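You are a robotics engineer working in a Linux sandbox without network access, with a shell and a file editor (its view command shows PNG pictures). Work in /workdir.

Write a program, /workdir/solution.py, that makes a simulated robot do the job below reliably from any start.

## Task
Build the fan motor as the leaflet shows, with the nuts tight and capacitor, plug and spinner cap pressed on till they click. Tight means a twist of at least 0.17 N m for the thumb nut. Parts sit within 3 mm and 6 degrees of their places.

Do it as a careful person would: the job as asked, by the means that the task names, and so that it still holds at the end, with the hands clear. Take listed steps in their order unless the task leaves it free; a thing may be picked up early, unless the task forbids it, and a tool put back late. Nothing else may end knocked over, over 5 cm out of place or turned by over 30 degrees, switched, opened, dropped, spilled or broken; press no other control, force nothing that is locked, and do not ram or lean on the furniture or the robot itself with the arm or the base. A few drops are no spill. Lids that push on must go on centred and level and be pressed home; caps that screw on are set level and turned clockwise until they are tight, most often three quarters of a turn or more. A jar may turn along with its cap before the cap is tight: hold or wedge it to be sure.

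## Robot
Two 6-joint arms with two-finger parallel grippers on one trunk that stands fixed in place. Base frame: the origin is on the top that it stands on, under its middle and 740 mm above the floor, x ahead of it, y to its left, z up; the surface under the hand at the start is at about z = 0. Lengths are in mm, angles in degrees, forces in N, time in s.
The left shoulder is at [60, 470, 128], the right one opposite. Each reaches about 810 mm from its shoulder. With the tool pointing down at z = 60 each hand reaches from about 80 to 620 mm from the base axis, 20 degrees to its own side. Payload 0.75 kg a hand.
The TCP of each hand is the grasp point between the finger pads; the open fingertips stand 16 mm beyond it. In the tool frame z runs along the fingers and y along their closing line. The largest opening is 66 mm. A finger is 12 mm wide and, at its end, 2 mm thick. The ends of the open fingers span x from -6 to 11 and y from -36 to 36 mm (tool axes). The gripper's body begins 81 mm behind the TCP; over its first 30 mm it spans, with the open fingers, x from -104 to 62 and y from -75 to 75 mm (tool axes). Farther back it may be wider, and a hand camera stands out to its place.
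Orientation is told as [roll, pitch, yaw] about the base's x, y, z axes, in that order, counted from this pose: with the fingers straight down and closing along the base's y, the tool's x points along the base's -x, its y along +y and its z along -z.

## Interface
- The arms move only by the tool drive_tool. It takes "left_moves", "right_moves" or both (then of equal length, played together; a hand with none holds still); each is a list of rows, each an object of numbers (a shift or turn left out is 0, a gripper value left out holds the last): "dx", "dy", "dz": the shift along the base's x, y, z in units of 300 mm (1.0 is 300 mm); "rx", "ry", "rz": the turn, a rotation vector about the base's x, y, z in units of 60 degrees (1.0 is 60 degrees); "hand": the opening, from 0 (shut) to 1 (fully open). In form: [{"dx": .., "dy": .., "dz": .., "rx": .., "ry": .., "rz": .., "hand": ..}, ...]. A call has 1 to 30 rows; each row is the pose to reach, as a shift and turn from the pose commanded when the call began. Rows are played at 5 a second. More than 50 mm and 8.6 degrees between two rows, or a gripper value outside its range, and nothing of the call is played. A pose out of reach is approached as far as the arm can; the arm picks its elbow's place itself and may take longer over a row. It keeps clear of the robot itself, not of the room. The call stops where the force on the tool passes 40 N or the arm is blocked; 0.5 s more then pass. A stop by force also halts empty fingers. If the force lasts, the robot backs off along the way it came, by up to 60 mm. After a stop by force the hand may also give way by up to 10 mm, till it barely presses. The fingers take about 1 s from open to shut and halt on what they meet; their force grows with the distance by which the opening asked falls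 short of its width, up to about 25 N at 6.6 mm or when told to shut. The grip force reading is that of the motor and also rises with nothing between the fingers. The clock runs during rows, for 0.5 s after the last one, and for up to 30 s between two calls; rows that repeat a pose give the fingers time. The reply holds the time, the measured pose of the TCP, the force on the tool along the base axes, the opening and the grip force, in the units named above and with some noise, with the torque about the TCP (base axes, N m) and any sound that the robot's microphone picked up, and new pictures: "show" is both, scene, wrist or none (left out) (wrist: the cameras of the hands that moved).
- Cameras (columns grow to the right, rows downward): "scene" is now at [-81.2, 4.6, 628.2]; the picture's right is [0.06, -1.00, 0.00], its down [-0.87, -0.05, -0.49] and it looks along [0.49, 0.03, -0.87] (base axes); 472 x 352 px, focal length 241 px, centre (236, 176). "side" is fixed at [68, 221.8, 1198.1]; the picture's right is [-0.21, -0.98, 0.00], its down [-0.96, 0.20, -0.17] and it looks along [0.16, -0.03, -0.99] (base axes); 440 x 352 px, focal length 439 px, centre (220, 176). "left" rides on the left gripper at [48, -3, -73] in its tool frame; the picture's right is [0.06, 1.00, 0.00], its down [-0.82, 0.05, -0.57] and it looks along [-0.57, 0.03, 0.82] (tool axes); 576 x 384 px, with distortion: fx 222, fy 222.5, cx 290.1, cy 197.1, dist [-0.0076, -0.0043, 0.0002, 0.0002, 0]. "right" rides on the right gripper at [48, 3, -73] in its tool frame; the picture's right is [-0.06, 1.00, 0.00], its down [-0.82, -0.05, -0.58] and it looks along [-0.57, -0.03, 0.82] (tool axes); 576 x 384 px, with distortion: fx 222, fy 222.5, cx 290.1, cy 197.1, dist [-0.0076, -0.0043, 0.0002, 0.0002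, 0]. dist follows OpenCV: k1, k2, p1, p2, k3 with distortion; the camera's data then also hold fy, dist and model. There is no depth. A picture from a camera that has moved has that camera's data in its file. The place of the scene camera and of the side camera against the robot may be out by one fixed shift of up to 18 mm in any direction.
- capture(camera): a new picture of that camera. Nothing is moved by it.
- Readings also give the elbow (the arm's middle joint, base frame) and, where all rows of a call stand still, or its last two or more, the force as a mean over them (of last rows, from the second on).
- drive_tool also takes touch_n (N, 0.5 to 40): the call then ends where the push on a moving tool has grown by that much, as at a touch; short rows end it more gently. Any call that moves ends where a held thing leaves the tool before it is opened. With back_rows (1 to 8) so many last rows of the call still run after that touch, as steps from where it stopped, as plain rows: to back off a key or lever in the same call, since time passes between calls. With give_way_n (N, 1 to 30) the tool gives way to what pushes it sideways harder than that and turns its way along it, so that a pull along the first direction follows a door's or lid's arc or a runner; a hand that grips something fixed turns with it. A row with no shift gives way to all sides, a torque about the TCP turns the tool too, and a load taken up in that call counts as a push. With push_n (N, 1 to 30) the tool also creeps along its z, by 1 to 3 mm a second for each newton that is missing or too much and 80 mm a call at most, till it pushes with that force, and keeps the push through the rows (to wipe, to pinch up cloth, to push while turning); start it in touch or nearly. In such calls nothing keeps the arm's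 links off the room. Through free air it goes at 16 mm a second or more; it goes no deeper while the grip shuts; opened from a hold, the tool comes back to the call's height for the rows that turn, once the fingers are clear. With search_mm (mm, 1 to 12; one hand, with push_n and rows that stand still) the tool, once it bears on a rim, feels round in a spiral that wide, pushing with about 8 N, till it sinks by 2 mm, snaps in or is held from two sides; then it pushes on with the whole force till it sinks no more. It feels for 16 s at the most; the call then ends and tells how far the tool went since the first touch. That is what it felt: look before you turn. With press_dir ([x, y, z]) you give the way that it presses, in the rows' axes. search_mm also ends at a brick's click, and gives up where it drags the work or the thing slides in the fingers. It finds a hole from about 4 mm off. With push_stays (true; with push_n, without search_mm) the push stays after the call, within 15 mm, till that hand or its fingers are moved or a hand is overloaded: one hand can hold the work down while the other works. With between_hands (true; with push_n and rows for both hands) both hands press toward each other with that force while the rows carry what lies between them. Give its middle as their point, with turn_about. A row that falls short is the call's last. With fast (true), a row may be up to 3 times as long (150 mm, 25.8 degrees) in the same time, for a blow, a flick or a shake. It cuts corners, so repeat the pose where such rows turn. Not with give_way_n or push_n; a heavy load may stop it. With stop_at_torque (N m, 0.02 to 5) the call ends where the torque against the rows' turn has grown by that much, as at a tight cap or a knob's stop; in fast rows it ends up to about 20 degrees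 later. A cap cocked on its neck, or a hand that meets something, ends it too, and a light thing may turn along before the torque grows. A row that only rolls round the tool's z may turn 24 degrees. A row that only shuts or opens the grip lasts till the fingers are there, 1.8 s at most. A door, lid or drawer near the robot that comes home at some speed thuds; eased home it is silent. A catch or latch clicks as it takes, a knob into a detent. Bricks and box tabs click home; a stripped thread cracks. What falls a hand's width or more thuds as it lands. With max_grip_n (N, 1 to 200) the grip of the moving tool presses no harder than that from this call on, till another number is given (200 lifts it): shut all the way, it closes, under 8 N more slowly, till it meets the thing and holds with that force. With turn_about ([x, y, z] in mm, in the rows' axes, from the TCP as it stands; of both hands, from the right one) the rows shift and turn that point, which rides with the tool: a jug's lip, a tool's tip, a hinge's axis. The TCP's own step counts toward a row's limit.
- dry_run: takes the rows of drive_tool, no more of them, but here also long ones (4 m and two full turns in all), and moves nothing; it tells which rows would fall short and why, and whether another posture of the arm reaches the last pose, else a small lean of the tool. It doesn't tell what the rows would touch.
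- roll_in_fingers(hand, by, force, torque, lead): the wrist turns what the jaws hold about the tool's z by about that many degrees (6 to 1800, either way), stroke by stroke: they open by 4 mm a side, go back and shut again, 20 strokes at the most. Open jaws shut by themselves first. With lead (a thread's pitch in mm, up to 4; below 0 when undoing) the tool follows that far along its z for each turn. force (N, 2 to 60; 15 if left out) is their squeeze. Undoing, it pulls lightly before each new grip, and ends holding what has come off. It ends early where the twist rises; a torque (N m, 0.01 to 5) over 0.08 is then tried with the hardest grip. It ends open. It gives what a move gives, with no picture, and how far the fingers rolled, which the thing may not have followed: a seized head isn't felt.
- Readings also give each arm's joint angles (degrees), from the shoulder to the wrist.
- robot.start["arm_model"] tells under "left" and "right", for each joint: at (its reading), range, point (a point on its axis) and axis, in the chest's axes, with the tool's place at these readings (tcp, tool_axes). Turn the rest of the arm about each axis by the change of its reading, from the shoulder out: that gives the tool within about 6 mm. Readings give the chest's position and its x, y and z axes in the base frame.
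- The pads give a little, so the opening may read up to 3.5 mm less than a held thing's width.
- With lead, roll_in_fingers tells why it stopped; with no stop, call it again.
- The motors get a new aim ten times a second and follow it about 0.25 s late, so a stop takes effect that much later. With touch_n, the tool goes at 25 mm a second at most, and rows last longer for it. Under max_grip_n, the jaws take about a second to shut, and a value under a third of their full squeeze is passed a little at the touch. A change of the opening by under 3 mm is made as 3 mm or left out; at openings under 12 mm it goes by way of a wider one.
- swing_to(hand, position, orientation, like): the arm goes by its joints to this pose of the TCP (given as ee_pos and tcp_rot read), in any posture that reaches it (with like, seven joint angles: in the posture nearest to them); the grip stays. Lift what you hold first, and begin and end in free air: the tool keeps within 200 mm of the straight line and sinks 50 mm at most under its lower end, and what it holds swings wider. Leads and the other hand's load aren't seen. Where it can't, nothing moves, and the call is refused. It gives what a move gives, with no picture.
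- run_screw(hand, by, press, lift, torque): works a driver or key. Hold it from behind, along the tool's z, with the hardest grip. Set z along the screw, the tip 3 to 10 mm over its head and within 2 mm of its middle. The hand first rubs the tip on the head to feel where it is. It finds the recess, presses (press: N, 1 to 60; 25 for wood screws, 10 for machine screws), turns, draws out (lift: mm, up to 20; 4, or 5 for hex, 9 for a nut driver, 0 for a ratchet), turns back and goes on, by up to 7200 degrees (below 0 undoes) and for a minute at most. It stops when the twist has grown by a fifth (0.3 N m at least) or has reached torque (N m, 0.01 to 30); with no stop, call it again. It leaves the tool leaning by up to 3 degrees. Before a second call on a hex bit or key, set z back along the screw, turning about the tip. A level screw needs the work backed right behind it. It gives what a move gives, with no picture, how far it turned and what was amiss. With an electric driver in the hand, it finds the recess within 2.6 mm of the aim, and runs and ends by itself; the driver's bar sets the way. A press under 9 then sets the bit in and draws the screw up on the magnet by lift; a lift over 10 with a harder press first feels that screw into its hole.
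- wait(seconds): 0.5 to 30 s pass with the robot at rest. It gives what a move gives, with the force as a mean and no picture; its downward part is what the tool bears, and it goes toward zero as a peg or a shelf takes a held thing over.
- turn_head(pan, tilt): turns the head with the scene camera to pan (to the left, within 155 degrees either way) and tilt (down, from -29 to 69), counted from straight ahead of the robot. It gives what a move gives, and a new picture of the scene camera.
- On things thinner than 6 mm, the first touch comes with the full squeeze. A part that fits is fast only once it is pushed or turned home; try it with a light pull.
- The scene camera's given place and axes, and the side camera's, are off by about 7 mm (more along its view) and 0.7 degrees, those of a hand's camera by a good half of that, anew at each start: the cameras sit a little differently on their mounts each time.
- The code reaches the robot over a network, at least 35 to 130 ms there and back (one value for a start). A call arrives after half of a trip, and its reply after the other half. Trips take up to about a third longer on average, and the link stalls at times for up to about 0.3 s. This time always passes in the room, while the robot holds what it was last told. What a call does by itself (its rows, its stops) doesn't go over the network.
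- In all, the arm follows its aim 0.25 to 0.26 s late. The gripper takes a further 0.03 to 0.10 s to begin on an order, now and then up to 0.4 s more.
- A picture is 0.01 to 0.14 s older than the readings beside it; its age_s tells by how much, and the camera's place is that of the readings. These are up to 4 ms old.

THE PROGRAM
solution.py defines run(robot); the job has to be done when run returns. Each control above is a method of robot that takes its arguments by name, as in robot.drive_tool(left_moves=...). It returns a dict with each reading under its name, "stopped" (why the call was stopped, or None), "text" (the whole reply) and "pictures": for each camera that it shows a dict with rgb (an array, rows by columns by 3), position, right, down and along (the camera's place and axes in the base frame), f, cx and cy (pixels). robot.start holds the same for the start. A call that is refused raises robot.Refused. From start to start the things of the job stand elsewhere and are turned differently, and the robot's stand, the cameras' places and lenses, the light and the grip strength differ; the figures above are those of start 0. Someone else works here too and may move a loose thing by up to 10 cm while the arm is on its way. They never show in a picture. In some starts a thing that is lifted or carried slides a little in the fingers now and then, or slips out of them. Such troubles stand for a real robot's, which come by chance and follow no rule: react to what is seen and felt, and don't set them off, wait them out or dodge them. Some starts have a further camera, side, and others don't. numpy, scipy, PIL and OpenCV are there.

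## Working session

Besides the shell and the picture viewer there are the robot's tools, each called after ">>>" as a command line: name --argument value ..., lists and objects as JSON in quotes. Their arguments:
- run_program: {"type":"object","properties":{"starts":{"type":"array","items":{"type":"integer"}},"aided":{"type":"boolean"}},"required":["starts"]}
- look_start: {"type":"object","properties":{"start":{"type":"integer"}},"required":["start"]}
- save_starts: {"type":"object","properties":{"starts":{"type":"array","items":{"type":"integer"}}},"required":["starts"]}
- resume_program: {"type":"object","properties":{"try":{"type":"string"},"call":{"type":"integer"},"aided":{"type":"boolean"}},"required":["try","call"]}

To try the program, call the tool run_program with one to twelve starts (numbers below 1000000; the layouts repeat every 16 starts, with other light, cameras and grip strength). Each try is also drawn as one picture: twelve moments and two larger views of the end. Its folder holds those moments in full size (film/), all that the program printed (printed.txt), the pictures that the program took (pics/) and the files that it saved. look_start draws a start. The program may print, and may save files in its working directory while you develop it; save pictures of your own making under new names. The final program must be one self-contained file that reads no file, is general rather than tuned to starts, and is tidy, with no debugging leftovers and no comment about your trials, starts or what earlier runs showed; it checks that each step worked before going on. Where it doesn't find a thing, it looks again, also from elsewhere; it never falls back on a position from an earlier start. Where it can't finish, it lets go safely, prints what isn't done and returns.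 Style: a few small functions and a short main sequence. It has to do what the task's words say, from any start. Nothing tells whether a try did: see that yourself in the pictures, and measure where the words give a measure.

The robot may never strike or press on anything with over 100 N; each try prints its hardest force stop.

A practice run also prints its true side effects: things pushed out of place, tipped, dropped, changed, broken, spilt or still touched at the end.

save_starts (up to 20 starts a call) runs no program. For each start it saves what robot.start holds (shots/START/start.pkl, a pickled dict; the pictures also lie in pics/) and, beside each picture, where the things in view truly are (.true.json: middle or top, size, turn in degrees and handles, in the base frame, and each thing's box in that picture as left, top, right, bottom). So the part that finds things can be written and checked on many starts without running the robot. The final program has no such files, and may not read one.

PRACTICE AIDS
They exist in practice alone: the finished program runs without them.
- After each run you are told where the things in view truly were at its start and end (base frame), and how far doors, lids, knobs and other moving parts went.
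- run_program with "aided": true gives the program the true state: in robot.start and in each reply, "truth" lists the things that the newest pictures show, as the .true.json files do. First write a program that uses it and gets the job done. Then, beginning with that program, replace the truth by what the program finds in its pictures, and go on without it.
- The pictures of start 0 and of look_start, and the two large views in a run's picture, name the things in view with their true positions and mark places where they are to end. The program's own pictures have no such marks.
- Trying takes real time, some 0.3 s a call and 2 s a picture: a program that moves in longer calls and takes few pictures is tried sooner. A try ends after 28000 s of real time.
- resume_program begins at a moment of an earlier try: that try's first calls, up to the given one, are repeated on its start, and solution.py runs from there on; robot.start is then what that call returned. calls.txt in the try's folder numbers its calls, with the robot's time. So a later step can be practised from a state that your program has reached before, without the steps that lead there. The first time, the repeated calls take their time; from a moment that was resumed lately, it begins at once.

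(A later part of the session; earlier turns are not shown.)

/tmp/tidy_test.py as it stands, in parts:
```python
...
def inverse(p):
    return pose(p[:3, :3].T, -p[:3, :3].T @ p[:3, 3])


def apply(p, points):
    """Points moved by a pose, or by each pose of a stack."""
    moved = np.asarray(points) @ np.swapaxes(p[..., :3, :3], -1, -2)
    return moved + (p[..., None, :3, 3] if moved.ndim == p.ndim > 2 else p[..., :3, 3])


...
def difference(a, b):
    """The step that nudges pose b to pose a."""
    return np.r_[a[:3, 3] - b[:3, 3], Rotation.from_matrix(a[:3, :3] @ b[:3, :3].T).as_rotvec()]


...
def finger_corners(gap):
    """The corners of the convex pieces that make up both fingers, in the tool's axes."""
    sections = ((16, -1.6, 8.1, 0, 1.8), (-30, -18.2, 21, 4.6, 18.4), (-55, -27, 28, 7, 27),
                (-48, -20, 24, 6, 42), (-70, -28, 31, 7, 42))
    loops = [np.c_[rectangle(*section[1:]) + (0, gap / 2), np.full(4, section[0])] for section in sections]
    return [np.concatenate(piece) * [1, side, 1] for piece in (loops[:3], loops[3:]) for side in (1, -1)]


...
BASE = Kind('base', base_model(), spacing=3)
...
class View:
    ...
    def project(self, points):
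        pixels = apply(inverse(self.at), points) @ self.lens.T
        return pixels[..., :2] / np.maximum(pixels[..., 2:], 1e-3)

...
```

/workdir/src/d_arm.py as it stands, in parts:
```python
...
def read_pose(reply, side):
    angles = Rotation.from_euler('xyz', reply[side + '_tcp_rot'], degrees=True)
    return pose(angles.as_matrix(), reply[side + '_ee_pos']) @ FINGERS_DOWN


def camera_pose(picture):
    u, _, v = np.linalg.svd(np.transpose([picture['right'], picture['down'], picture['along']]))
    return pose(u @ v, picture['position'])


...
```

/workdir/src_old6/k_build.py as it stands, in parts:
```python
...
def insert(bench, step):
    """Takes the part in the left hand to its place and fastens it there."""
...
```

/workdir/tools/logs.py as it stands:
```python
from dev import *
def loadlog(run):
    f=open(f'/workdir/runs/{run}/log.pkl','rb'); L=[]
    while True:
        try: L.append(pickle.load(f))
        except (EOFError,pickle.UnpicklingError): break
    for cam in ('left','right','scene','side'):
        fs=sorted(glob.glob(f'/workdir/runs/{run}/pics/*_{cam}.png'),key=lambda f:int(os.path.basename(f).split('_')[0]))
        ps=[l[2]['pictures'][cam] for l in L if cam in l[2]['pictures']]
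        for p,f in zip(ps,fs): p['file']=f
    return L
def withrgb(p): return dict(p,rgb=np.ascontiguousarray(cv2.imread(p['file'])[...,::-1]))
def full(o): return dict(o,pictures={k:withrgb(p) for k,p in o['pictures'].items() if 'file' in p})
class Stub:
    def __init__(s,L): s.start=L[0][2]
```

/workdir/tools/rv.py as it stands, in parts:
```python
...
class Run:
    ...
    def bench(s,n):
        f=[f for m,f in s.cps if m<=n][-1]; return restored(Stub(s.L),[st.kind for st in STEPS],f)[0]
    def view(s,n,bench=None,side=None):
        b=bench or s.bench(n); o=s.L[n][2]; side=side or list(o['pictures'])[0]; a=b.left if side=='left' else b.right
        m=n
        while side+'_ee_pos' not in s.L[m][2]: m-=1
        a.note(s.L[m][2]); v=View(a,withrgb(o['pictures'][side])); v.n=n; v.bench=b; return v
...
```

```bash
cd /workdir && cat tools/ds.py tools/calls.py; cat src/e_view.py
```

```text
# montage of dump pictures by call number: ds.py RUN START lo hi [tags regex] [cols] [scale]
import sys,re,glob,cv2,numpy as np
sys.path.insert(0,'/workdir/tools'); from mont import mont
def dumps(run,st):
    L=[l for l in open(f'/workdir/runs/{run}_start{st}/dev.txt') if re.search(r'\]\s+(base share|guide |SEEN|refit|hold )',l)]
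    F=sorted(glob.glob(f'/workdir/runs/{run}_start{st}/d_*.jpg'),key=lambda f:int(f.split('/')[-1].split('_')[1]))
    return [(int(l[1:].split()[0]),f,l) for l,f in zip(L,F)]
if __name__=='__main__':
    run,st,lo,hi=sys.argv[1:5]; tags=sys.argv[5] if len(sys.argv)>5 else '.'; cols=int(sys.argv[6]) if len(sys.argv)>6 else 4; sc=float(sys.argv[7]) if len(sys.argv)>7 else 1
    F=[f for n,f,l in dumps(run,st) if int(lo)<=n<=int(hi) and re.search(tags,f.split('/')[-1])][:24]
    mont(F,'/workdir/view/m.png',cols,sc,labels=['']*len(F)); print(len(F))
# calls.py RUN START lo hi : readings per call
from rv import *
run,st,lo,hi=sys.argv[1:5]; R=Run(f'{run}_start{st}')
for n in range(int(lo),int(hi)+1):
    name,kw,o=R.L[n]; side='right' if 'right_moves' in kw else 'left'
    if side+'_ee_pos' not in o: print(n,name); continue
    rows=kw.get(side+'_moves',[]); l=rows[-1] if rows else {}
    print(n,side[0],len(rows),np.array([l.get(k,0) for k in('dx','dy','dz')]).__mul__(300).round(),np.array([l.get(k,0) for k in('rx','ry','rz')]).__mul__(60).round(),'h%.0f'%(66*l['hand']) if 'hand' in l else '',*[f'{k[:5]}={v}' for k,v in kw.items() if 'moves' not in k and k!='show'],'->',o[side+'_ee_pos'],np.round(o[side+'_tcp_rot']),'F',np.round(o[side+'_ft_force']),'T',o[side+'_wrist_torque'][2],'gap',o[side+'_finger_gap'],(o.get('stopped') or '').split(': ')[-1][:38],o.get('heard') or '', o[side+'_joint angles'] if len(sys.argv)>5 else '')


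# ---------------------------------------------------------------- pictures

PAINT_MEANS, PAINT_SPREADS = np.split(np.array(list(COLOURS.values()), np.float32), 2, axis=1)
TO_COLOUR = np.array([[1 / 3, -0.56, 0.83], [1 / 3, -0.27, -1.39], [1 / 3, 0.83, 0.56]], np.float32)


def likeness(colours, paints):
    """From 0 to 1, how well colours agree with paints."""
    off = (colours - PAINT_MEANS[paints]) / PAINT_SPREADS[paints]
    return (1 + np.einsum('...i,...i', off, off) / 9) ** -4


def paint_density(colours):
    """How likely each paint is to show these colours, with the paints along the first axis."""
    paints = np.arange(len(PAINT)).reshape((-1,) + (1,) * (colours.ndim - 1))
    return likeness(colours, paints) / PAINT_SPREADS.prod(axis=1)[paints]


def lens(focal, x, y, fy=None):
    return np.array([(focal, 0, x), (0, fy or focal, y), (0, 0, 1.0)])


class View:
    """A hand camera's picture, with the camera's pose and the part of the picture that the hand leaves free."""

    def __init__(self, arm, picture):
        self.arm, self.read, self.gap = arm, arm.joints - arm.offsets, arm.gap
        self.lens = lens(picture['f'], picture['cx'], picture['cy'], picture.get('fy'))
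        rgb = np.ascontiguousarray(picture['rgb'])
        self.image = cv2.GaussianBlur(cv2.undistort(rgb, self.lens, np.float64(picture.get('dist', [0] * 5))), (0, 0), 0.5)
        self.place()
        self.table = self.table_colour(arm.white)

    def place(self):
        self.tool = self.arm.chain(self.read + self.arm.offsets)[0]
        self.at = self.tool @ self.arm.mount
        self.free = np.ones(self.image.shape[:2], np.uint8)
        for finger in finger_corners(self.gap):
            pixels = np.rint(self.project(apply(self.tool, finger))).astype(np.int32)
            cv2.fillConvexPoly(self.free, cv2.convexHull(pixels), 0)
        self.free = cv2.erode(self.free, np.ones((7, 7), np.uint8), borderValue=0)

    @property
    def hand(self):
        """The fingers and what they hold, as pairs of solid and pose."""
        fingers = [(FINGER, self.tool @ np.diag([1, side, 1, 1]) @ shift(y=self.gap / 2)) for side in (1, -1)]
        return fingers + [(self.arm.load.kind, self.tool @ self.arm.load.at)] if self.arm.load else fingers

    def without(self, things):
        """The free part of the picture, less what shows things higher than the board."""
        mask = self.free.copy()
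        for solid, at in things:
            triangles = solid.facing(at, self.at[:3, 3])
            triangles = triangles[(triangles[..., 2].max(axis=1) > 12.5) | (solid not in (BASE, BOARD))]
            for corners in np.rint(self.project(triangles).clip(-3000, 3000)).astype(np.int32):
                cv2.fillConvexPoly(mask, corners, 0)
        return cv2.erode(mask, None)

    def table_colour(self, white):
        """The commonest colour at the table's level is the table's; a hue known before narrows the choice."""
        below = self.at[:3, 3] * [1, 1, 0] + np.mgrid[-200:200:5, -200:200:5, :1].reshape(3, -1).T
        below = below[self.shows(below) & (below[:, 0] > 50) & (below[:, 0] < 500)]
        colours = np.log(self.sample(self.project(np.r_[below, [self.at[:3, 3]]])[None])[0] + np.float32(10)) @ TO_COLOUR
        near = np.abs(colours[:, 1] + 0.375) < 0.275 if white is None else np.linalg.norm(colours[:, 1:] - white[1:], axis=1) < 0.08
        return np.float32(np.median(colours[near] if near.sum() > 50 else colours if white is None else [white], axis=0))

    def colours(self, rgb):
        return np.log(rgb + np.float32(10)) @ TO_COLOUR - self.table

    def mean_colour(self, points):
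        return self.colours(self.sample(self.project(points)[None])[0]).mean(axis=0)

    def project(self, points):
        pixels = apply(inverse(self.at), points) @ self.lens.T
        return pixels[..., :2] / np.maximum(pixels[..., 2:], 1e-3)

    def sample(self, pixels, image=None):
        """The picture, or a map of the same size, at pixels given as rows by columns by 2."""
        pixels = pixels.clip(-9, 9999).astype(np.float32)
        return cv2.remap(self.image if image is None else image, pixels, None, cv2.INTER_LINEAR)

    def shows(self, points):
        return self.sample(self.project(points)[None], self.free)[0] > 0 if len(points) else np.zeros(0, bool)

    def outline(self, solid, at, others=(), masked=True):
        index, paints = solid.outline(at, self.at, others)
        points = apply(at, solid.points[index])
        seen = self.shows(points) if masked else np.all(np.abs(self.project(points) / self.lens[:2, 2] - 1) < 0.93, axis=1)
        return index[seen], paints[seen]

    def contrast(self, solid, at):
        """Above 0 where the picture is lighter at a solid's light paints than at its dark ones."""
        eye = self.at[:3, 3]
        areas = np.sum(solid.areas * unit(apply(inverse(at), eye) - solid.triangles[:, 0]), axis=1).clip(0)
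        points, which = solid.scatter(areas / (np.bincount(solid.paints, areas)[solid.paints] + 20), 400)
        points = apply(at, points)
        seen = self.shows(points) & ~hidden(points, solid.facing(at, eye), self.at)
        expected = PAINT_MEANS[solid.paints[which], 0]
        lightness = self.colours(self.sample(self.project(points)[None])[0])[:, 0]
        return np.sum((expected - np.sum(expected * seen) / max(seen.sum(), 1)) * lightness * seen) / (seen.sum() + 3)

    def lines(self, points, tangents):
        """Where pieces of edge lie in the picture, the direction to their left, and their length."""
        pixels = self.project(points)
        along = self.project(points + tangents) - pixels
        return pixels, unit(along)[:, ::-1] * [1, -1], np.linalg.norm(along, axis=1)

    def match(self, pixels, normals, paints, spread):
        """How far to its left each piece of edge is found in the picture, and from 0 to 1 how surely."""
        taps = np.arange(-np.ceil(2.5 * spread) - 2, np.ceil(2.5 * spread) + 2.1, 0.5, dtype=np.float32)
        across = pixels[:, None] + taps[:, None] * normals[:, None]
        beside = 0.8 * normals[:, None, ::-1] * [1, -1]
        profile = (self.sample(across + beside).astype(np.float32) + self.sample(across - beside)) / 2
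        slope = profile[:, 5:-1] - profile[:, 1:-5]
        slope = np.sqrt(np.einsum('...i,...i', slope, slope) / 12)
        before, here, after = slope[:, :-2], slope[:, 1:-1], slope[:, 2:]
        row, tap = np.nonzero((here > before) & (here >= after))
        before, here, after = before[row, tap], here[row, tap], after[row, tap]
        offset = taps[tap + 4] + 0.25 * (before - after) / (before - 2 * here + after)
        weight = here ** 2 / (here ** 2 + 16) * np.exp(-0.5 * (offset / spread) ** 2)
        for paint, side in ((paints[row, 0], tap + 7), (paints[row, 1], tap + 1)):
            weight *= np.where(paint < 0, 1, 0.4 + 0.6 * np.sqrt(likeness(self.colours(profile[row, side]), paint)))
        best, order = np.zeros((2, len(pixels))), weight.argsort()
        best[:, row[order]] = offset[order], weight[order]
        return best

    def equations(self, solid, at, outline, spread):
        """The normal equations for the step that nudges a solid onto its edges, and the length of edge that was
        found and that was sought."""
        index, paints = outline
        if not len(index):
            return np.zeros((6, 6)), np.zeros(6), np.zeros(2)
        points = apply(at, solid.points[index])
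        pixels, normals, length = self.lines(points, solid.tangents[index] @ at[:3, :3].T)
        offset, weight = self.match(pixels, normals, paints, spread)
        local = apply(inverse(self.at), points)
        pull = normals * self.lens[0, 0] / local[:, 2:]
        pull = np.c_[pull, -np.sum(pull * local[:, :2], axis=1) / local[:, 2]] @ self.at[:3, :3].T
        slopes = np.c_[pull, np.cross(points - at[:3, 3], pull)]
        weighted = slopes.T * weight * length.clip(0, 3) / (3 * spread ** 2)
        return weighted @ slopes, weighted @ offset, np.array([weight @ length, length.sum()])


Fit = collections.namedtuple('Fit', 'at information share length')


def fit(solid, views, expected, prior, others=(), spreads=(2.5, 2, 1.5, 1.2, 1, 0.8, 0.8), start=None, masked=True):
    """Fits a solid to its edges. Gives its pose as the last view has it (the views' places disagree a little),
    what the pictures tell of that, the share of its edges that was found, and their length in pixels."""
    spring = stiffness(0.8, 0.3) * (1 if len(views) > 1 else 1e6)
    at = expected if start is None else start
    own = [at] * len(views)
    for number, spread in enumerate(spreads):
        if number % 4 == 0:
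            outlines = [view.outline(solid, place, others, masked) for view, place in zip(views, own)]
        terms = [view.equations(solid, place, outline, spread) for view, place, outline in zip(views, own, outlines)]
        gives = [np.linalg.inv(matrix + spring) for matrix, _, _ in terms]
        pulls = [vector + matrix @ difference(place, at) for (matrix, vector, _), place in zip(terms, own)]
        information = sum(spring @ give @ matrix for give, (matrix, _, _) in zip(gives, terms))
        pull = sum(spring @ give @ pull for give, pull in zip(gives, pulls)) + prior @ difference(expected, at)
        step = np.linalg.solve(information + prior, pull)
        own = [nudged(at, give @ (pull + spring @ step)) for give, pull in zip(gives, pulls)]
        at = nudged(at, step)
    found, sought = sum(lengths for _, _, lengths in terms)
    return Fit(own[-1], information, found / (sought + 1e-9), sought)


class Patch:
    """A view turned toward a spot and scaled to a thing's radius, as maps of how much each pixel speaks for an edge
    in each of 8 directions and for each paint. Known things in front of the spot leave it blank."""
    SIZE = 100

    def __init__(self, view, spot, radius, known=()):
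        camera, size = aimed(view.at[:3, 3], spot), self.SIZE
        distance = np.linalg.norm(spot - camera[:3, 3])
        self.pixel = (radius + 5) / 34
        own = lens(distance / self.pixel, size / 2 - 0.5, size / 2 - 0.5)
        self.view, self.eye, self.projection = view, camera[:3, 3], own @ inverse(camera)[:3]
        warp = own @ camera[:3, :3].T @ view.at[:3, :3] @ np.linalg.inv(view.lens)
        rgb = cv2.warpPerspective(view.image, lens(2, 0.5, 0.5) @ warp, (2 * size, 2 * size))
        rgb = cv2.resize(np.float32(rgb), (size, size), interpolation=cv2.INTER_AREA)
        behind, covered = self.scenery(camera, own, distance, radius, known)
        self.free = cv2.erode(cv2.warpPerspective(view.free, warp, (size, size)) * ~covered, None, borderValue=0)
        density = paint_density(view.colours(rgb))
        expected = np.take_along_axis(density, behind[None], 0)[0] + 0.15 * density[:2].sum(0) + 0.1 * density.mean(0)
        paints = np.log((density + 2) / (expected + 2)).clip(-2, 2) / 2
        self.maps = np.float32(np.r_[self.edges(rgb, distance / view.lens[0, 0]), paints] * self.free).ravel()

    def scenery(self, camera, own, distance, radius, known):
        """The paint that known things show at each pixel, and where they stand in front of the spot."""
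        grid = np.stack([*np.mgrid[0.5:self.SIZE:2, 0.5:self.SIZE:2][::-1], np.ones((self.SIZE // 2,) * 2)], -1)
        points = apply(camera, grid.reshape(-1, 3) @ np.linalg.inv(own).T * distance)
        fronts = [solid.front(at, self.eye) for solid, at in known]
        triangles = [apply(at, solid.triangles[front]) for (solid, at), front in zip(known, fronts)]
        paints = np.concatenate([solid.paints[front] for (solid, _), front in zip(known, fronts)] + [[0]])
        ratio, which = cast(points, np.concatenate(triangles + [np.zeros((0, 3, 3))]), camera)
        maps = np.where(ratio > 0, paints[which], 0), ratio > distance / (distance - radius)
        return [m.reshape(grid.shape[:2]).repeat(2, 0).repeat(2, 1) for m in maps]

    def edges(self, rgb, source_pixel):
        gx, gy = (cv2.Sobel(rgb, -1, dx, 1 - dx) * max(source_pixel / self.pixel, 1) / 8 for dx in (1, 0))
        xx, xy, yy = (np.einsum('ijk,ijk->ij', a, b) / 3 for a, b in ((gx, gx), (gx, gy), (gy, gy)))
        maps = []
        for angle in np.arange(8) * np.pi / 8:
            c, s = np.float32([np.cos(angle), np.sin(angle)])
            across = (xx * s * s - 2 * xy * c * s + yy * c * c) / (xx + yy + 1e-3)
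            maps.append(cv2.GaussianBlur(cv2.dilate(across ** 4 * (xx + yy) / (xx + yy + 30), None), (0, 0), 1) - 0.45)
        return maps

    def score(self, solid, poses):
        """How much speaks for a solid at each of a stack of poses: by its edges, by its paints; and how much might."""
        toward = np.einsum('nij,ni->nj', poses[:, :3, :3], self.eye - apply(poses, solid.middle))
        directions, which = np.unique((toward @ DIRECTIONS.T).argmax(axis=1), return_inverse=True)
        points, paints, sizes = (np.array(column)[which] for column in zip(*map(solid.sketch, directions)))
        projection = np.float32(self.projection @ poses)
        local = projection[:, None, :, :3] @ np.swapaxes(points, 2, 3)
        spots = local[:, ::2] + projection[:, None, :, 3:]
        spots = spots[:, :, :2] / spots[:, :, 2:]
        along = local[:, 1, :2] - spots[:, 0] * local[:, 1, 2:]
        bins = np.rint(np.arctan2(along[:, 1], along[:, 0]) * (8 / np.pi)).astype(np.int32) % 8
        spots = (spots + 0.5).clip(0, self.SIZE - 1).astype(np.int32)
        cells = spots[:, :, 1] * self.SIZE + spots[:, :, 0]
        sizes = sizes / [self.pixel, 8 * self.pixel ** 2]
        found = self.maps[np.stack([bins, 8 + paints], axis=1) * self.SIZE ** 2 + cells].mean(axis=2) * sizes
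        return np.c_[found, np.sum(self.free.ravel()[cells].mean(axis=2) * sizes, axis=1)]


def climb(solid, patches, poses, rounds, settle=lambda tried: tried):
    """Random search from a stack of poses. Each round keeps so many, tries so many shaken copies of each, and
    shakes by so many mm and degrees. Gives the poses that are left, the best first."""
    def rate(poses):
        return sum(patch.score(solid, poses)[:, :2].sum(axis=1) for patch in patches)
    scores = rate(poses)
    for keep, copies, mm, degrees in rounds:
        kept = poses[np.argsort(-scores)[:keep]]
        steps = RANDOM.normal(size=(len(kept), copies, 6)) * np.r_[np.ones(3) * mm, np.radians(np.ones(3) * degrees)]
        steps[:, 0] = 0
        steps, parents = steps.reshape(-1, 6), kept.repeat(copies, axis=0)
        rotations = Rotation.from_rotvec(steps[:, 3:]).as_matrix() @ parents[:, :3, :3]
        tried = settle(pose(rotations, apply(parents, solid.middle) + steps[:, :3] - rotations @ solid.middle))
        scores = rate(tried).reshape(len(kept), copies)
        poses, scores = tried[np.arange(len(kept)) * copies + scores.argmax(axis=1)], scores.max(axis=1)
    return poses[np.argsort(-scores)]
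```

```bash
cd /workdir && python3 tools/ds.py 024 108 100 213 refit 3 1.3 && python3 tools/calls.py 024 108 103 110; cat tools/rv.py; cat exp/dev*.py 2>/dev/null | head -80; cat tools/mk.sh
```

```text
9
103 l 22 [ 175. -212.  -17.] [  2.   4. -62.] h45 -> [419.7, 223.3, 243.7] [  3.   4. -84.] F [-3.  3. -3.] T 0.02 gap 45.1   
104 l 17 [  19. -102. -186.] [  1.   2. -26.] h45 -> [439.5, 121.4, 59.2] [   2.    5. -110.] F [ 2. -1.  2.] T 0.01 gap 45.1   
105 l 1 [1. 1. 2.] [-0. -0.  0.]  -> [439.4, 121.5, 58.4] [   2.    5. -110.] F [ 1. -1.  2.] T 0.04 gap 45.1   
106 l 8 [  3.   1. -37.] [ 0.  1. -0.]  touch=10 -> [443.4, 121.2, 24.4] [   1.    5. -110.] F [-1.  2.  1.] T 0.01 gap 45.1   
107 l 2 [ 2. -4. 22.] [-1. -2.  0.]  -> [443.5, 121.6, 25.8] [   1.    5. -111.] F [-1.  1. -2.] T -0.02 gap 45.1   
108 l 2 [0 0 0] [0 0 0] h0 -> [443.8, 121.5, 26.5] [   1.    5. -111.] F [ 2. -2. -0.] T 0.02 gap 0.0   
109 l 2 [0 0 0] [0 0 0] h45 -> [443.8, 121.3, 27.0] [   1.    5. -111.] F [ 3. -2. -1.] T 0.02 gap 44.4   
110 l 6 [ 2. -1. 41.] [-0. -1.  0.]  -> [446.0, 120.6, 63.3] [   2.    5. -110.] F [ 1. -0. -2.] T -0.01 gap 44.4   
# replay of a full run: views at given calls with the calibration of a checkpoint
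from logs import *
import zlib,re
class Run:
    def __init__(s,run):
        s.run=run; s.L=loadlog(run); s.lines=open(f'/workdir/runs/{run}/dev.txt').read().split('\n')
        s.cps=sorted((int(f.split('/')[-1].split('_')[1]),f) for f in glob.glob(f'/workdir/runs/{run}/cp_*') if os.path.getsize(f))
    def bench(s,n):
        f=[f for m,f in s.cps if m<=n][-1]; return restored(Stub(s.L),[st.kind for st in STEPS],f)[0]
    def view(s,n,bench=None,side=None):
        b=bench or s.bench(n); o=s.L[n][2]; side=side or list(o['pictures'])[0]; a=b.left if side=='left' else b.right
        m=n
        while side+'_ee_pos' not in s.L[m][2]: m-=1
        a.note(s.L[m][2]); v=View(a,withrgb(o['pictures'][side])); v.n=n; v.bench=b; return v
    def truth(s,n,name):
        T=s.L[n][2].get('truth') or []; T=T.get('things',[]) if isinstance(T,dict) else T
        return [t for t in T if name in t.get('name',t.get('what',''))]
    def grep(s,pat): return [(int(l[1:].split()[0]),l) for l in s.lines if l.startswith('[') and re.search(pat,l)]
RUNS15=[f'015_start{s}' for s in (32,33,34,36,37,38,39,40,41,42,43,44)]
RUNS18=[f'018_start{s}' for s in (45,46,47,48,49,50,52,53,55,57,58,59)]
#!/bin/bash
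# usage: mk.sh exp/e4.py
cd /workdir; cat src/*.py tools/devlog.py $1 > solution.py
```

View /workdir/view/m.png

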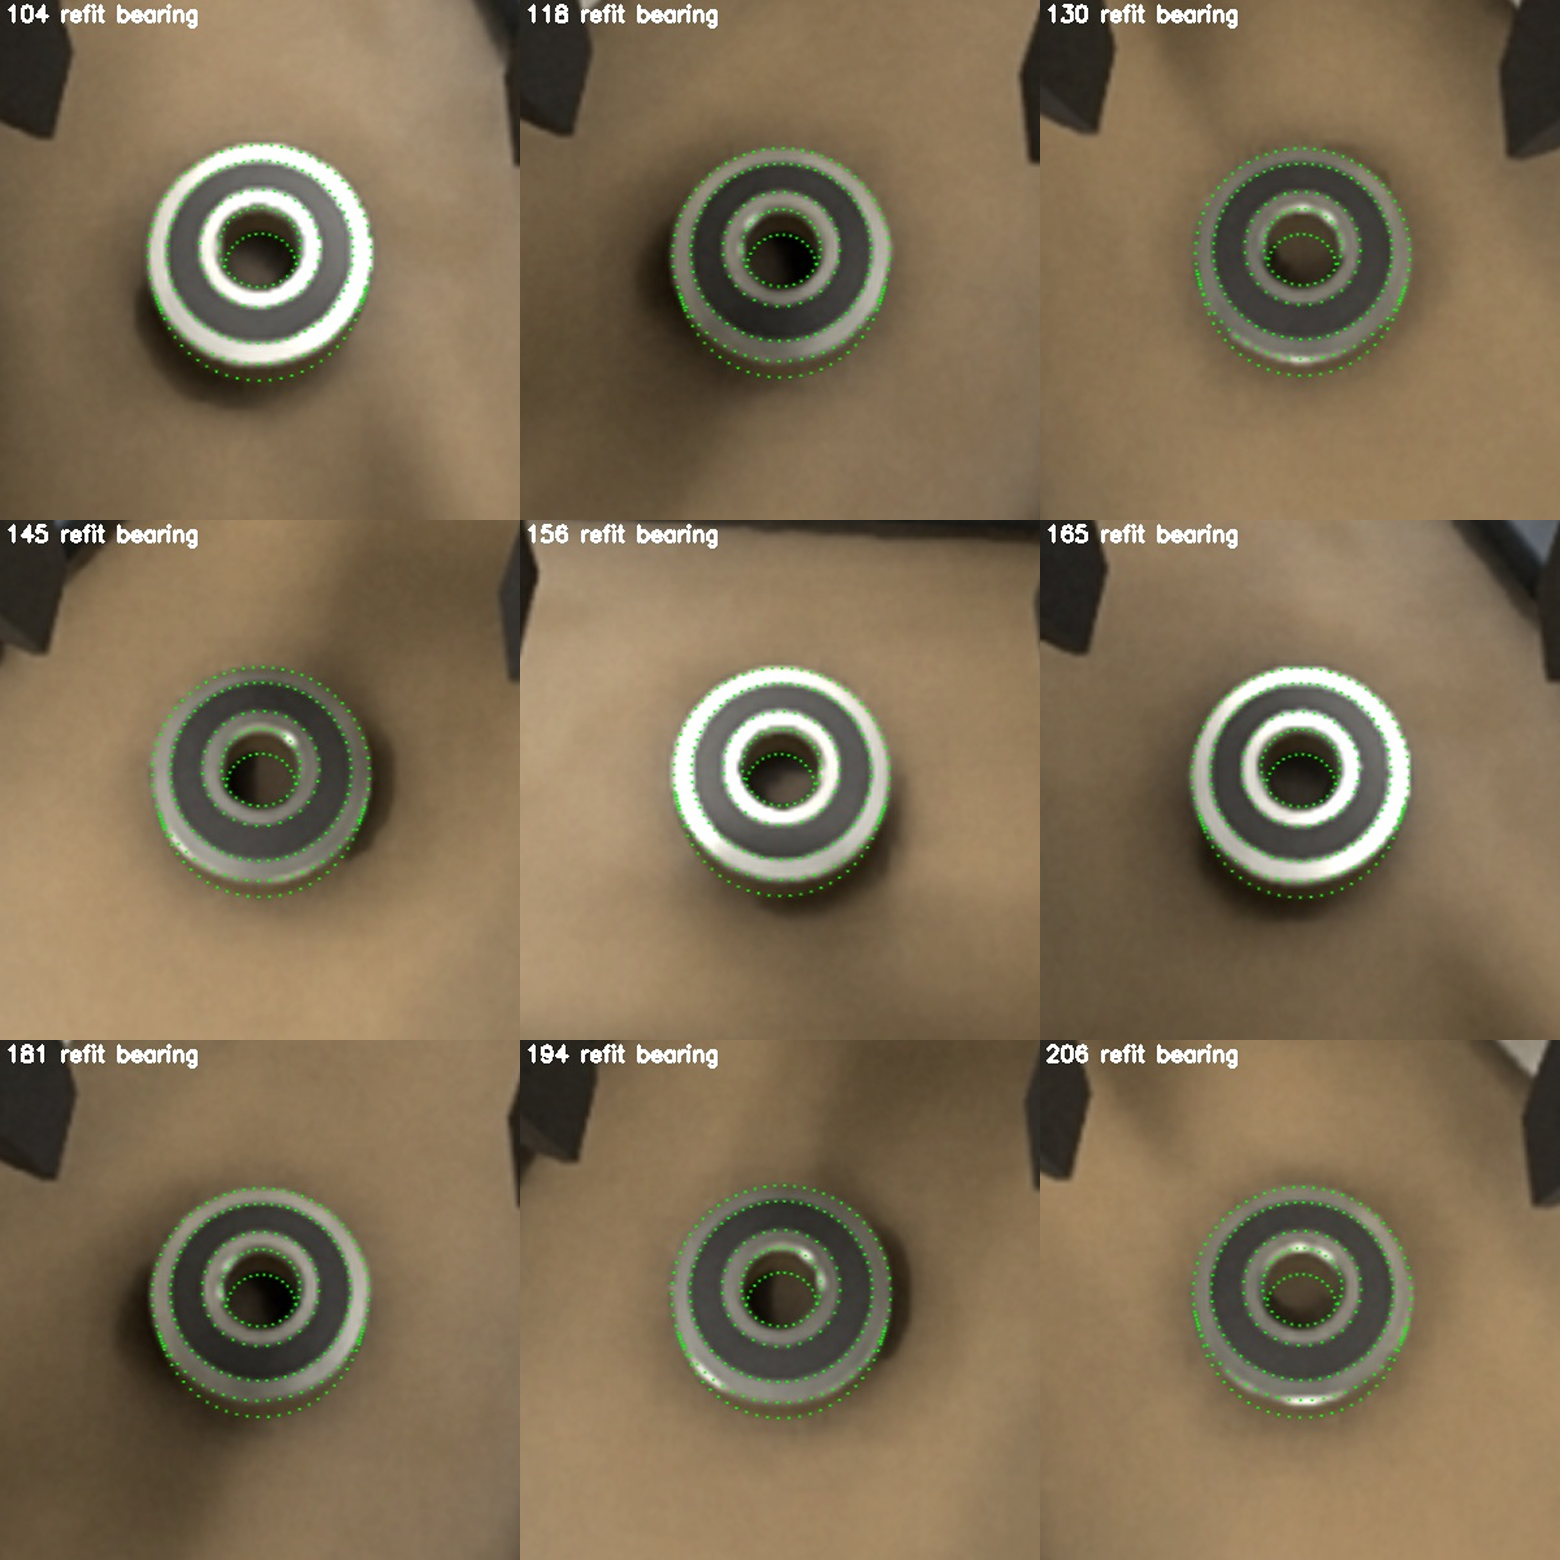

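```bash
cd /workdir && grep -n "FINGER\b\|finger_corners\|^TIP\|^PADS\|TIP =" src/*.py | head -20; sed -n '/^def finger_corners/,/^$/p' src/*.py; cat > /tmp/cal.py <<'EOF'
import sys; sys.path.insert(0,'/workdir/tools')
from rv import *
for run in sys.argv[1:]:
    R=Run(run); b=R.bench(R.cps[0][0])
    out=[]
    for a in b.arms:
        m0=inverse(read_pose(R.L[0][2],a.side)) @ camera_pose(R.L[0][2]['pictures'][a.side])
        out.append(f"{a.side} off {a.offsets.round(1)} m0 {m0[:3,3].round(1)} dm {(difference(a.mount,m0)*[1,1,1,57.3,57.3,57.3]).round(1)}")
    print(run,*out,b.fixed[BASE][:2,3].round(1))
EOF
python3 /tmp/cal.py 024_start{100,102,103,105,106,107,108,109,112,114,126,127}
```

```text
src/c_models.py:102:def finger_corners(gap):
src/c_models.py:110:FINGER = Solid([skin for corners in finger_corners(0)[::2] for skin in loft(corners.reshape(-1, 4, 3)[::-1], 'black')], 50)
src/e_view.py:40:        for finger in finger_corners(self.gap):
src/e_view.py:48:        fingers = [(FINGER, self.tool @ np.diag([1, side, 1, 1]) @ shift(y=self.gap / 2)) for side in (1, -1)]
src/h_plan.py:5:TIP = 16
src/h_plan.py:6:PADS = np.array([3.25, 0, 12.0])
src/h_plan.py:65:    loops = [loop for corners in finger_corners(0.01) for loop in spaced(corners.reshape(-1, 4, 3))]
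def finger_corners(gap):
    """The corners of the convex pieces that make up both fingers, in the tool's axes."""
    sections = ((16, -1.6, 8.1, 0, 1.8), (-30, -18.2, 21, 4.6, 18.4), (-55, -27, 28, 7, 27),
                (-48, -20, 24, 6, 42), (-70, -28, 31, 7, 42))
    loops = [np.c_[rectangle(*section[1:]) + (0, gap / 2), np.full(4, section[0])] for section in sections]
    return [np.concatenate(piece) * [1, side, 1] for piece in (loops[:3], loops[3:]) for side in (1, -1)]

024_start100 left off [-0.6  0.  -0.   0.5  2.3  1.9] m0 [ 47.9  -2.6 -73.2] dm [ 5.3  0.7 -7.5  0.2  0.1 -0.1] right off [ 0.6 -0.2  0.  -0.5 -0.2  2.5] m0 [ 48.4   2.9 -73.7] dm [-1.4 -0.9 -4.  -0.4 -0.1  0.1] [312.5 180.9]
024_start102 left off [-0.7 -0.1 -0.1  1.5  0.1  2.5] m0 [ 48.1  -3.4 -73. ] dm [ 3.9  3.3 -5.3 -0.3  0.1 -0.1] right off [-0.6 -0.3  0.5  1.7 -0.7 -0.6] m0 [ 47.5   2.5 -73.7] dm [ 4.8  1.5 -6.4 -0.3 -0.4 -0. ] [319.6 129.8]
024_start103 left off [-0.7  0.1 -0.2  1.   1.8 -1.2] m0 [ 48.   -3.2 -73.1] dm [-5.1 -1.3  4.3  0.2 -0.2  0. ] right off [ 0.  -0.4  0.6  0.9 -0.5  0.4] m0 [ 47.5   2.3 -73.4] dm [-2.9  4.1  2.6 -0.2 -0.2 -0. ] [315.  130.5]
024_start105 left off [-0.3 -0.2 -0.4  1.9 -0.3  0.9] m0 [ 47.7  -2.5 -73.3] dm [ 4.2  2.3 -6.9  0.6 -0.  -0. ] right off [-0.7  0.1  0.9  1.3 -0.  -0.7] m0 [ 48.3   3.3 -73.4] dm [ 0.2  1.9  1.6  0.1  0.2 -0. ] [318.8 126.9]
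024_start106 left off [ 1.2  0.1 -0.3 -1.  -2.   1.1] m0 [ 47.9  -2.6 -72.9] dm [ 6.   2.5 -3.8  0.   0.1 -0. ] right off [-0.4  0.4 -0.1 -1.5  2.2  2.2] m0 [ 48.3   2.8 -73.6] dm [-2.8  6.7  1.   0.2  0.1 -0. ] [320.8 125.5]
024_start107 left off [ 0.2  0.1 -0.1 -1.5 -0.6 -0.5] m0 [ 47.9  -2.9 -73. ] dm [-4.6 -3.6  2.1  0.2 -0.1  0. ] right off [ 0.7  0.4 -0.  -1.  -2.5 -0.1] m0 [ 47.9   2.4 -73.6] dm [-1.2 -1.9 -1.4  0.1 -0.   0. ] [371.6 182.2]
024_start108 left off [-1.7  0.2  0.7  5.5 -1.3  1.6] m0 [ 48.2  -2.7 -73. ] dm [-2.4  2.1  5.2  0.1 -0.6 -0.1] right off [ 0.7  0.2 -0.1 -3.5  1.   0.6] m0 [ 48.2   3.  -73.6] dm [ 3.7 -6.6 -2.4  0.4 -0.7  0.1] [321.6 124.3]
024_start109 left off [ 0.   0.3 -0.8 -0.2  0.3  3.9] m0 [ 48.   -2.9 -73.1] dm [ 4.2  1.6 -3.7 -0.1 -0.1 -0.1] right off [ 0.6  0.3 -0.4 -2.1 -0.3  1.4] m0 [ 48.    2.1 -73.5] dm [ 4.3  7.2 -1.  -0.2  0.1 -0. ] [320.7 129. ]
024_start112 left off [-0.3 -0.3  0.1  1.4 -0.5  0.8] m0 [ 47.9  -3.3 -73. ] dm [ 1.5 -1.1 -3.7  0.3 -0.1 -0. ] right off [-0.3 -0.3  0.5  0.5 -0.2 -2.2] m0 [ 50.3   2.4 -71.3] dm [-5.3  3.2 -7.8 -0.4 -0.4 -0.1] [319.5 128.6]
024_start114 left off [-1.5 -0.2 -0.5  3.1  1.8  1.3] m0 [ 47.5  -3.  -72.8] dm [ 2.1 -1.2 -4.4 -0.1  0.1 -0. ] right off [ 0.7 -0.1  0.1 -1.4 -0.6 -0.6] m0 [ 47.2   2.3 -73.6] dm [ 0.7  3.1  2.1 -0.7 -0.1 -0. ] [267.1  78.5]
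024_start126 left off [-1.  -0.1  0.   3.4 -0.8 -0.5] m0 [ 47.4  -2.5 -72.9] dm [ 3.4 -5.3 -1.3  0.1 -0.3  0.1] right off [-0.7 -0.5  0.5  0.8 -0.  -3.4] m0 [ 48.    3.3 -73.7] dm [-4.5  0.8  7.1  0.2  0.2 -0.1] [369.8  77.1]
024_start127 left off [ 0.3 -0.2  0.2 -1.8  1.6  2. ] m0 [ 47.5  -3.2 -73.1] dm [-5.9  3.2  8.3 -0.2  0.1 -0.1] right off [ 2.1  0.2 -0.7 -4.7 -0.1 -2.1] m0 [ 47.4   2.1 -73.4] dm [-4.7 -4.1  4.7 -0.2  0.1 -0. ] [311.7 232.3]
```

```bash
cd /workdir && cat src/h_plan.py | head -110; grep -n "FINGER =" -B3 -A6 src/c_models.py
```

```text
# ---------------------------------------------------------------- grips, and room for the hand

TIP = 16
PADS = np.array([3.25, 0, 12.0])
APPROACH = 36
SPARE_OPENING = 10
YAWS = np.array([turn(Z, yaw) for yaw in range(0, 360, 30)])
MAST = Solid(tube(0, 34, 0, 700, 'black'), 50)

Grips = collections.namedtuple('Grips', 'holds widths leans halfway costs')


def pinch(height, width, depths, heading=0, radius=0, cost=0.0, leans=(0, 143)):
    """Grips on a point of a thing, closing along its y turned by a heading. The fingertips go by each of the depths
    beyond the point, and the hand leans from the thing's axis by so many degrees at least and at most."""
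    point = turn(Z, heading) @ shift(0, radius, height)
    return [(point @ turn(Y, lean) @ half @ FINGERS_DOWN @ shift(-PADS[0], 0, depth - TIP), width, abs(lean),
             35 < abs(lean) < 55, cost + 0.4 * n) for lean in np.arange(-180, 180, 7.5) if leans[0] <= abs(lean) <= leans[1]
            for half in QUARTERS[::2] for n, depth in enumerate(depths)]


def endwise(length, depth):
    """Grips on both ends of a thing that lies on its side."""
    return [(turn(Z, angle) @ shift(z=length / 2) @ turn(X, 90) @ half @ FINGERS_DOWN @ shift(-PADS[0], 0, depth - TIP), length, 90, False, 2.0)
            for angle in range(0, 360, 15) for half in QUARTERS[::2]]


def grips(*pinches):
    return Grips(*map(np.array, zip(*itertools.chain(*pinches))))


POLE_GRIPS = grips(*[pinch(height, 13.2, (depth,), 90, leans=leans) for height, depth, leans in
                     ((44.5, 1.5, (0, 25)), (47.2, 3, (30, 60)), (47.2, -4, (65, 90)), (3.8, -4, (90, 115)), (3.8, 2, (120, 143)))],
                   pinch(44.5, 27.6, (3, -1), cost=0.5), endwise(51, 3))
GRIPS = {
    BEARING: grips(pinch(6.5, 30, (1.6,), leans=(0, 30)), pinch(5, 30, (2.5, 1), leans=(35, 90)), endwise(9, 3)),
    YOKE: grips(pinch(17, 27.2, (8,), -45, 53.6, leans=(0, 30))),
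    RED_POLE: POLE_GRIPS,
    YELLOW_POLE: POLE_GRIPS,
    ROTOR: grips(pinch(128, 8, (8,), leans=(0, 30)), pinch(34, 41.6, (6,), cost=1, leans=(45, 90))),
    SPACER: grips(pinch(7, 18, (3, 1)), endwise(14, 4)),
    SHIELD: grips(pinch(32, 39.8, (6,), leans=(0, 15))),
    NUT: grips(pinch(9.5, 23, (3.5, 1)), endwise(14.6, 4)),
    PLUG: grips(pinch(20, 24, (4, 1, -1.5), 90), pinch(20, 11.6, (4,), cost=0.3), endwise(28, 4)),
    CAPACITOR: grips(pinch(21, 38, (5, 2, 0), 90), pinch(21, 15.6, (5,), cost=0.3), endwise(30, 4)),
    COLLAR: grips(pinch(5.5, 22, (2.8, 1)), endwise(10, 4)),
    IMPELLER: grips(pinch(22, 42, (4.5,), -95, leans=(0, 15))),
    CAP: grips(pinch(8, 26, (4, 1)), endwise(23, 5)),
}


def hand_shape():
    """Points on the hand, each with the way it goes as the hand opens, in groups. Each group comes with the margins
    in mm, to the side and below, from those that it must keep to those that it had better keep."""
    def spaced(corners, step=8):
        lines = [np.linspace(a, b, int(np.linalg.norm(a - b, axis=-1).max() / step) + 2) for a, b in zip(corners, corners[1:])]
        return np.concatenate([line[:-1] for line in lines] + [corners[-1:]])

    def shell(*spans):
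        points = np.array(list(itertools.product(*(np.linspace(a, b, (b - a) // 13 + 2) for a, b in spans))))
        return points[np.isin(points[:, 0], spans[0]) | np.isin(points[:, 1], spans[1]) | (points[:, 2] == spans[2][1])]

    loops = [loop for corners in finger_corners(0.01) for loop in spaced(corners.reshape(-1, 4, 3))]
    fingers = np.concatenate([spaced(np.r_[loop, loop[:1]], 8 if loop[0, 2] < -10 else 4)[:-1] for loop in loops])
    ways, low = np.sign(fingers) * Y / 2, fingers[:, 2] > -10
    body = np.concatenate([shell((-38, 30), (-75, 75), (-110, -81)), shell((-105, -38), (-27, 27), (-145, -88)),
                           shell((30, 62), (-14, 14), (-110, -66)), *[ring(50, z, 10) for z in (-160, -200, -240)]])
    return [(((-1.5, -2.5), (0, -1.2), (1.5, 0.7), (3, 0.7), (6, 0.7)), fingers[low], ways[low]),
            (((0, -1), (1.5, 1), (3, 1.5), (6, 2), (12, 3)), fingers[~low], ways[~low]),
            (((3, -1), (6, 2), (9, 4.5), (12, 8), (24, 13)), body, 0 * body)]


HAND = hand_shape()


def costs(arm, tools, openings, relief):
    """How awkward each of these tool poses is; infinite where it is out of reach or the hand has no room."""
    shape = tools.shape[:-2]
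    tools, openings = tools.reshape(-1, 4, 4), np.broadcast_to(openings, shape).ravel()
    total = np.where((tools[:, 2, 2] < -0.5) & (np.abs(tools[:, 2, 1]) < 0.5), 1 + tools[:, 2, 2] + 2 * np.abs(tools[:, 2, 1]), np.inf)
    fine = np.flatnonzero(np.isfinite(total))
    if len(fine):
        joints, spare = arm.solve(tools[fine])
        spare = np.minimum(spare, arm.solve(tools[fine] @ shift(z=-APPROACH))[1])
        total[fine] += np.where(spare < 2, np.inf, (14 - spare).clip(0) / 10)
        total[fine] += np.abs(joints - arm.joints).max(axis=1) / 400 + np.abs(joints[:, 3]) / 200
    for shunned in arm.shunned:
        total += 3 * (np.linalg.norm((tools - shunned)[:, :3] * [80, 80, 80, 1], axis=(1, 2)) < 45)
    for margins, points, ways in HAND:
        fine = np.flatnonzero(np.isfinite(total))
        for chunk in np.array_split(fine, len(fine) // 400 + 1):
            spots = apply(np.float32(tools[chunk]), np.float32(points + ways * openings[chunk, None, None]))
            cells = relief.cells(spots)
            for (aside, below), cost in zip(margins, (np.inf, 15, 4, 0.6, 0.25)):
                total[chunk[np.any(relief.grown(aside)[cells] + below > spots[..., 2], axis=-1)]] += cost
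    return total.reshape(shape)


def roomy(arm, tool, openings, relief):
    """The widest of these openings that isn't awkward at a tool pose."""
    openings = np.minimum(openings, 66)
    return openings[np.argmin(costs(arm, np.array([tool] * len(openings)), openings, relief) - openings / 60)]


def via(arm, end, height, pull):
    """The highest tool pose within reach, up to a height, over a spot so many mm nearer the shoulder than a pose."""
    inward = pull * unit((arm.shoulder - end[:3, 3]) * [1, 1, 0])
    rungs = np.array([shift(*inward + up * Z) @ end for up in np.linspace(max(height - end[2, 3], 0), 0, 12)] + [end])
107-    return [np.concatenate(piece) * [1, side, 1] for piece in (loops[:3], loops[3:]) for side in (1, -1)]
108-
109-
110:FINGER = Solid([skin for corners in finger_corners(0)[::2] for skin in loft(corners.reshape(-1, 4, 3)[::-1], 'black')], 50)
111-
112-
113-class Kind(Solid):
114-    """A kind of thing. It looks the same after so many turns about its axis, and some kinds upside down as well;
115-    its twins are the other half turns, which it may be mistaken for. It can rest with each of the given directions
116-    pointing down. A mass is given, in kg, where it matters. Limp skins show, but bear nothing."""
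```

```bash
cd /workdir && cat > /tmp/fo.py <<'EOF'
import sys; sys.path.insert(0,'/workdir/tools')
from rv import *
from mont import mont
ims=[]
for run in sys.argv[1:]:
    R=Run(run); b=R.bench(R.cps[0][0])
    ns=[n for n in range(1,R.cps[0][0]) if 'left' in (R.L[n][2].get('pictures') or {})][:10]
    V=[R.view(n,b,'left') for n in ns]
    med=np.median([v.image for v in V],axis=0).astype(np.uint8); v=V[-1]
    S=4; big=cv2.resize(med,None,fx=S,fy=S,interpolation=cv2.INTER_CUBIC)
    big=(255*(big/255.)**0.6).astype(np.uint8)
    for piece in finger_corners(v.gap)[:2]:
        P=(v.project(apply(v.tool,piece))+0.5)*S-0.5; P=P.reshape(-1,4,2)
        for loop in P: cv2.polylines(big,[np.int32(loop)],True,(0,255,0),1)
        for k in range(4): cv2.polylines(big,[np.int32(P[:,k])],False,(0,255,0),1)
    c=big[130*S:260*S,160*S:420*S][...,::-1].copy(); cv2.putText(c,f'{run} {v.gap}',(400,30),0,0.8,(255,255,255),2)
    ims.append(c)
rows=[np.hstack(ims[i:i+2]) for i in range(0,len(ims),2)]
cv2.imwrite('/workdir/view/m.png',cv2.resize(np.vstack(rows),None,fx=0.8,fy=0.8,interpolation=cv2.INTER_AREA))
EOF
python3 /tmp/fo.py 024_start{108,100,103,127,114,126}
```

```text
(no output)
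```

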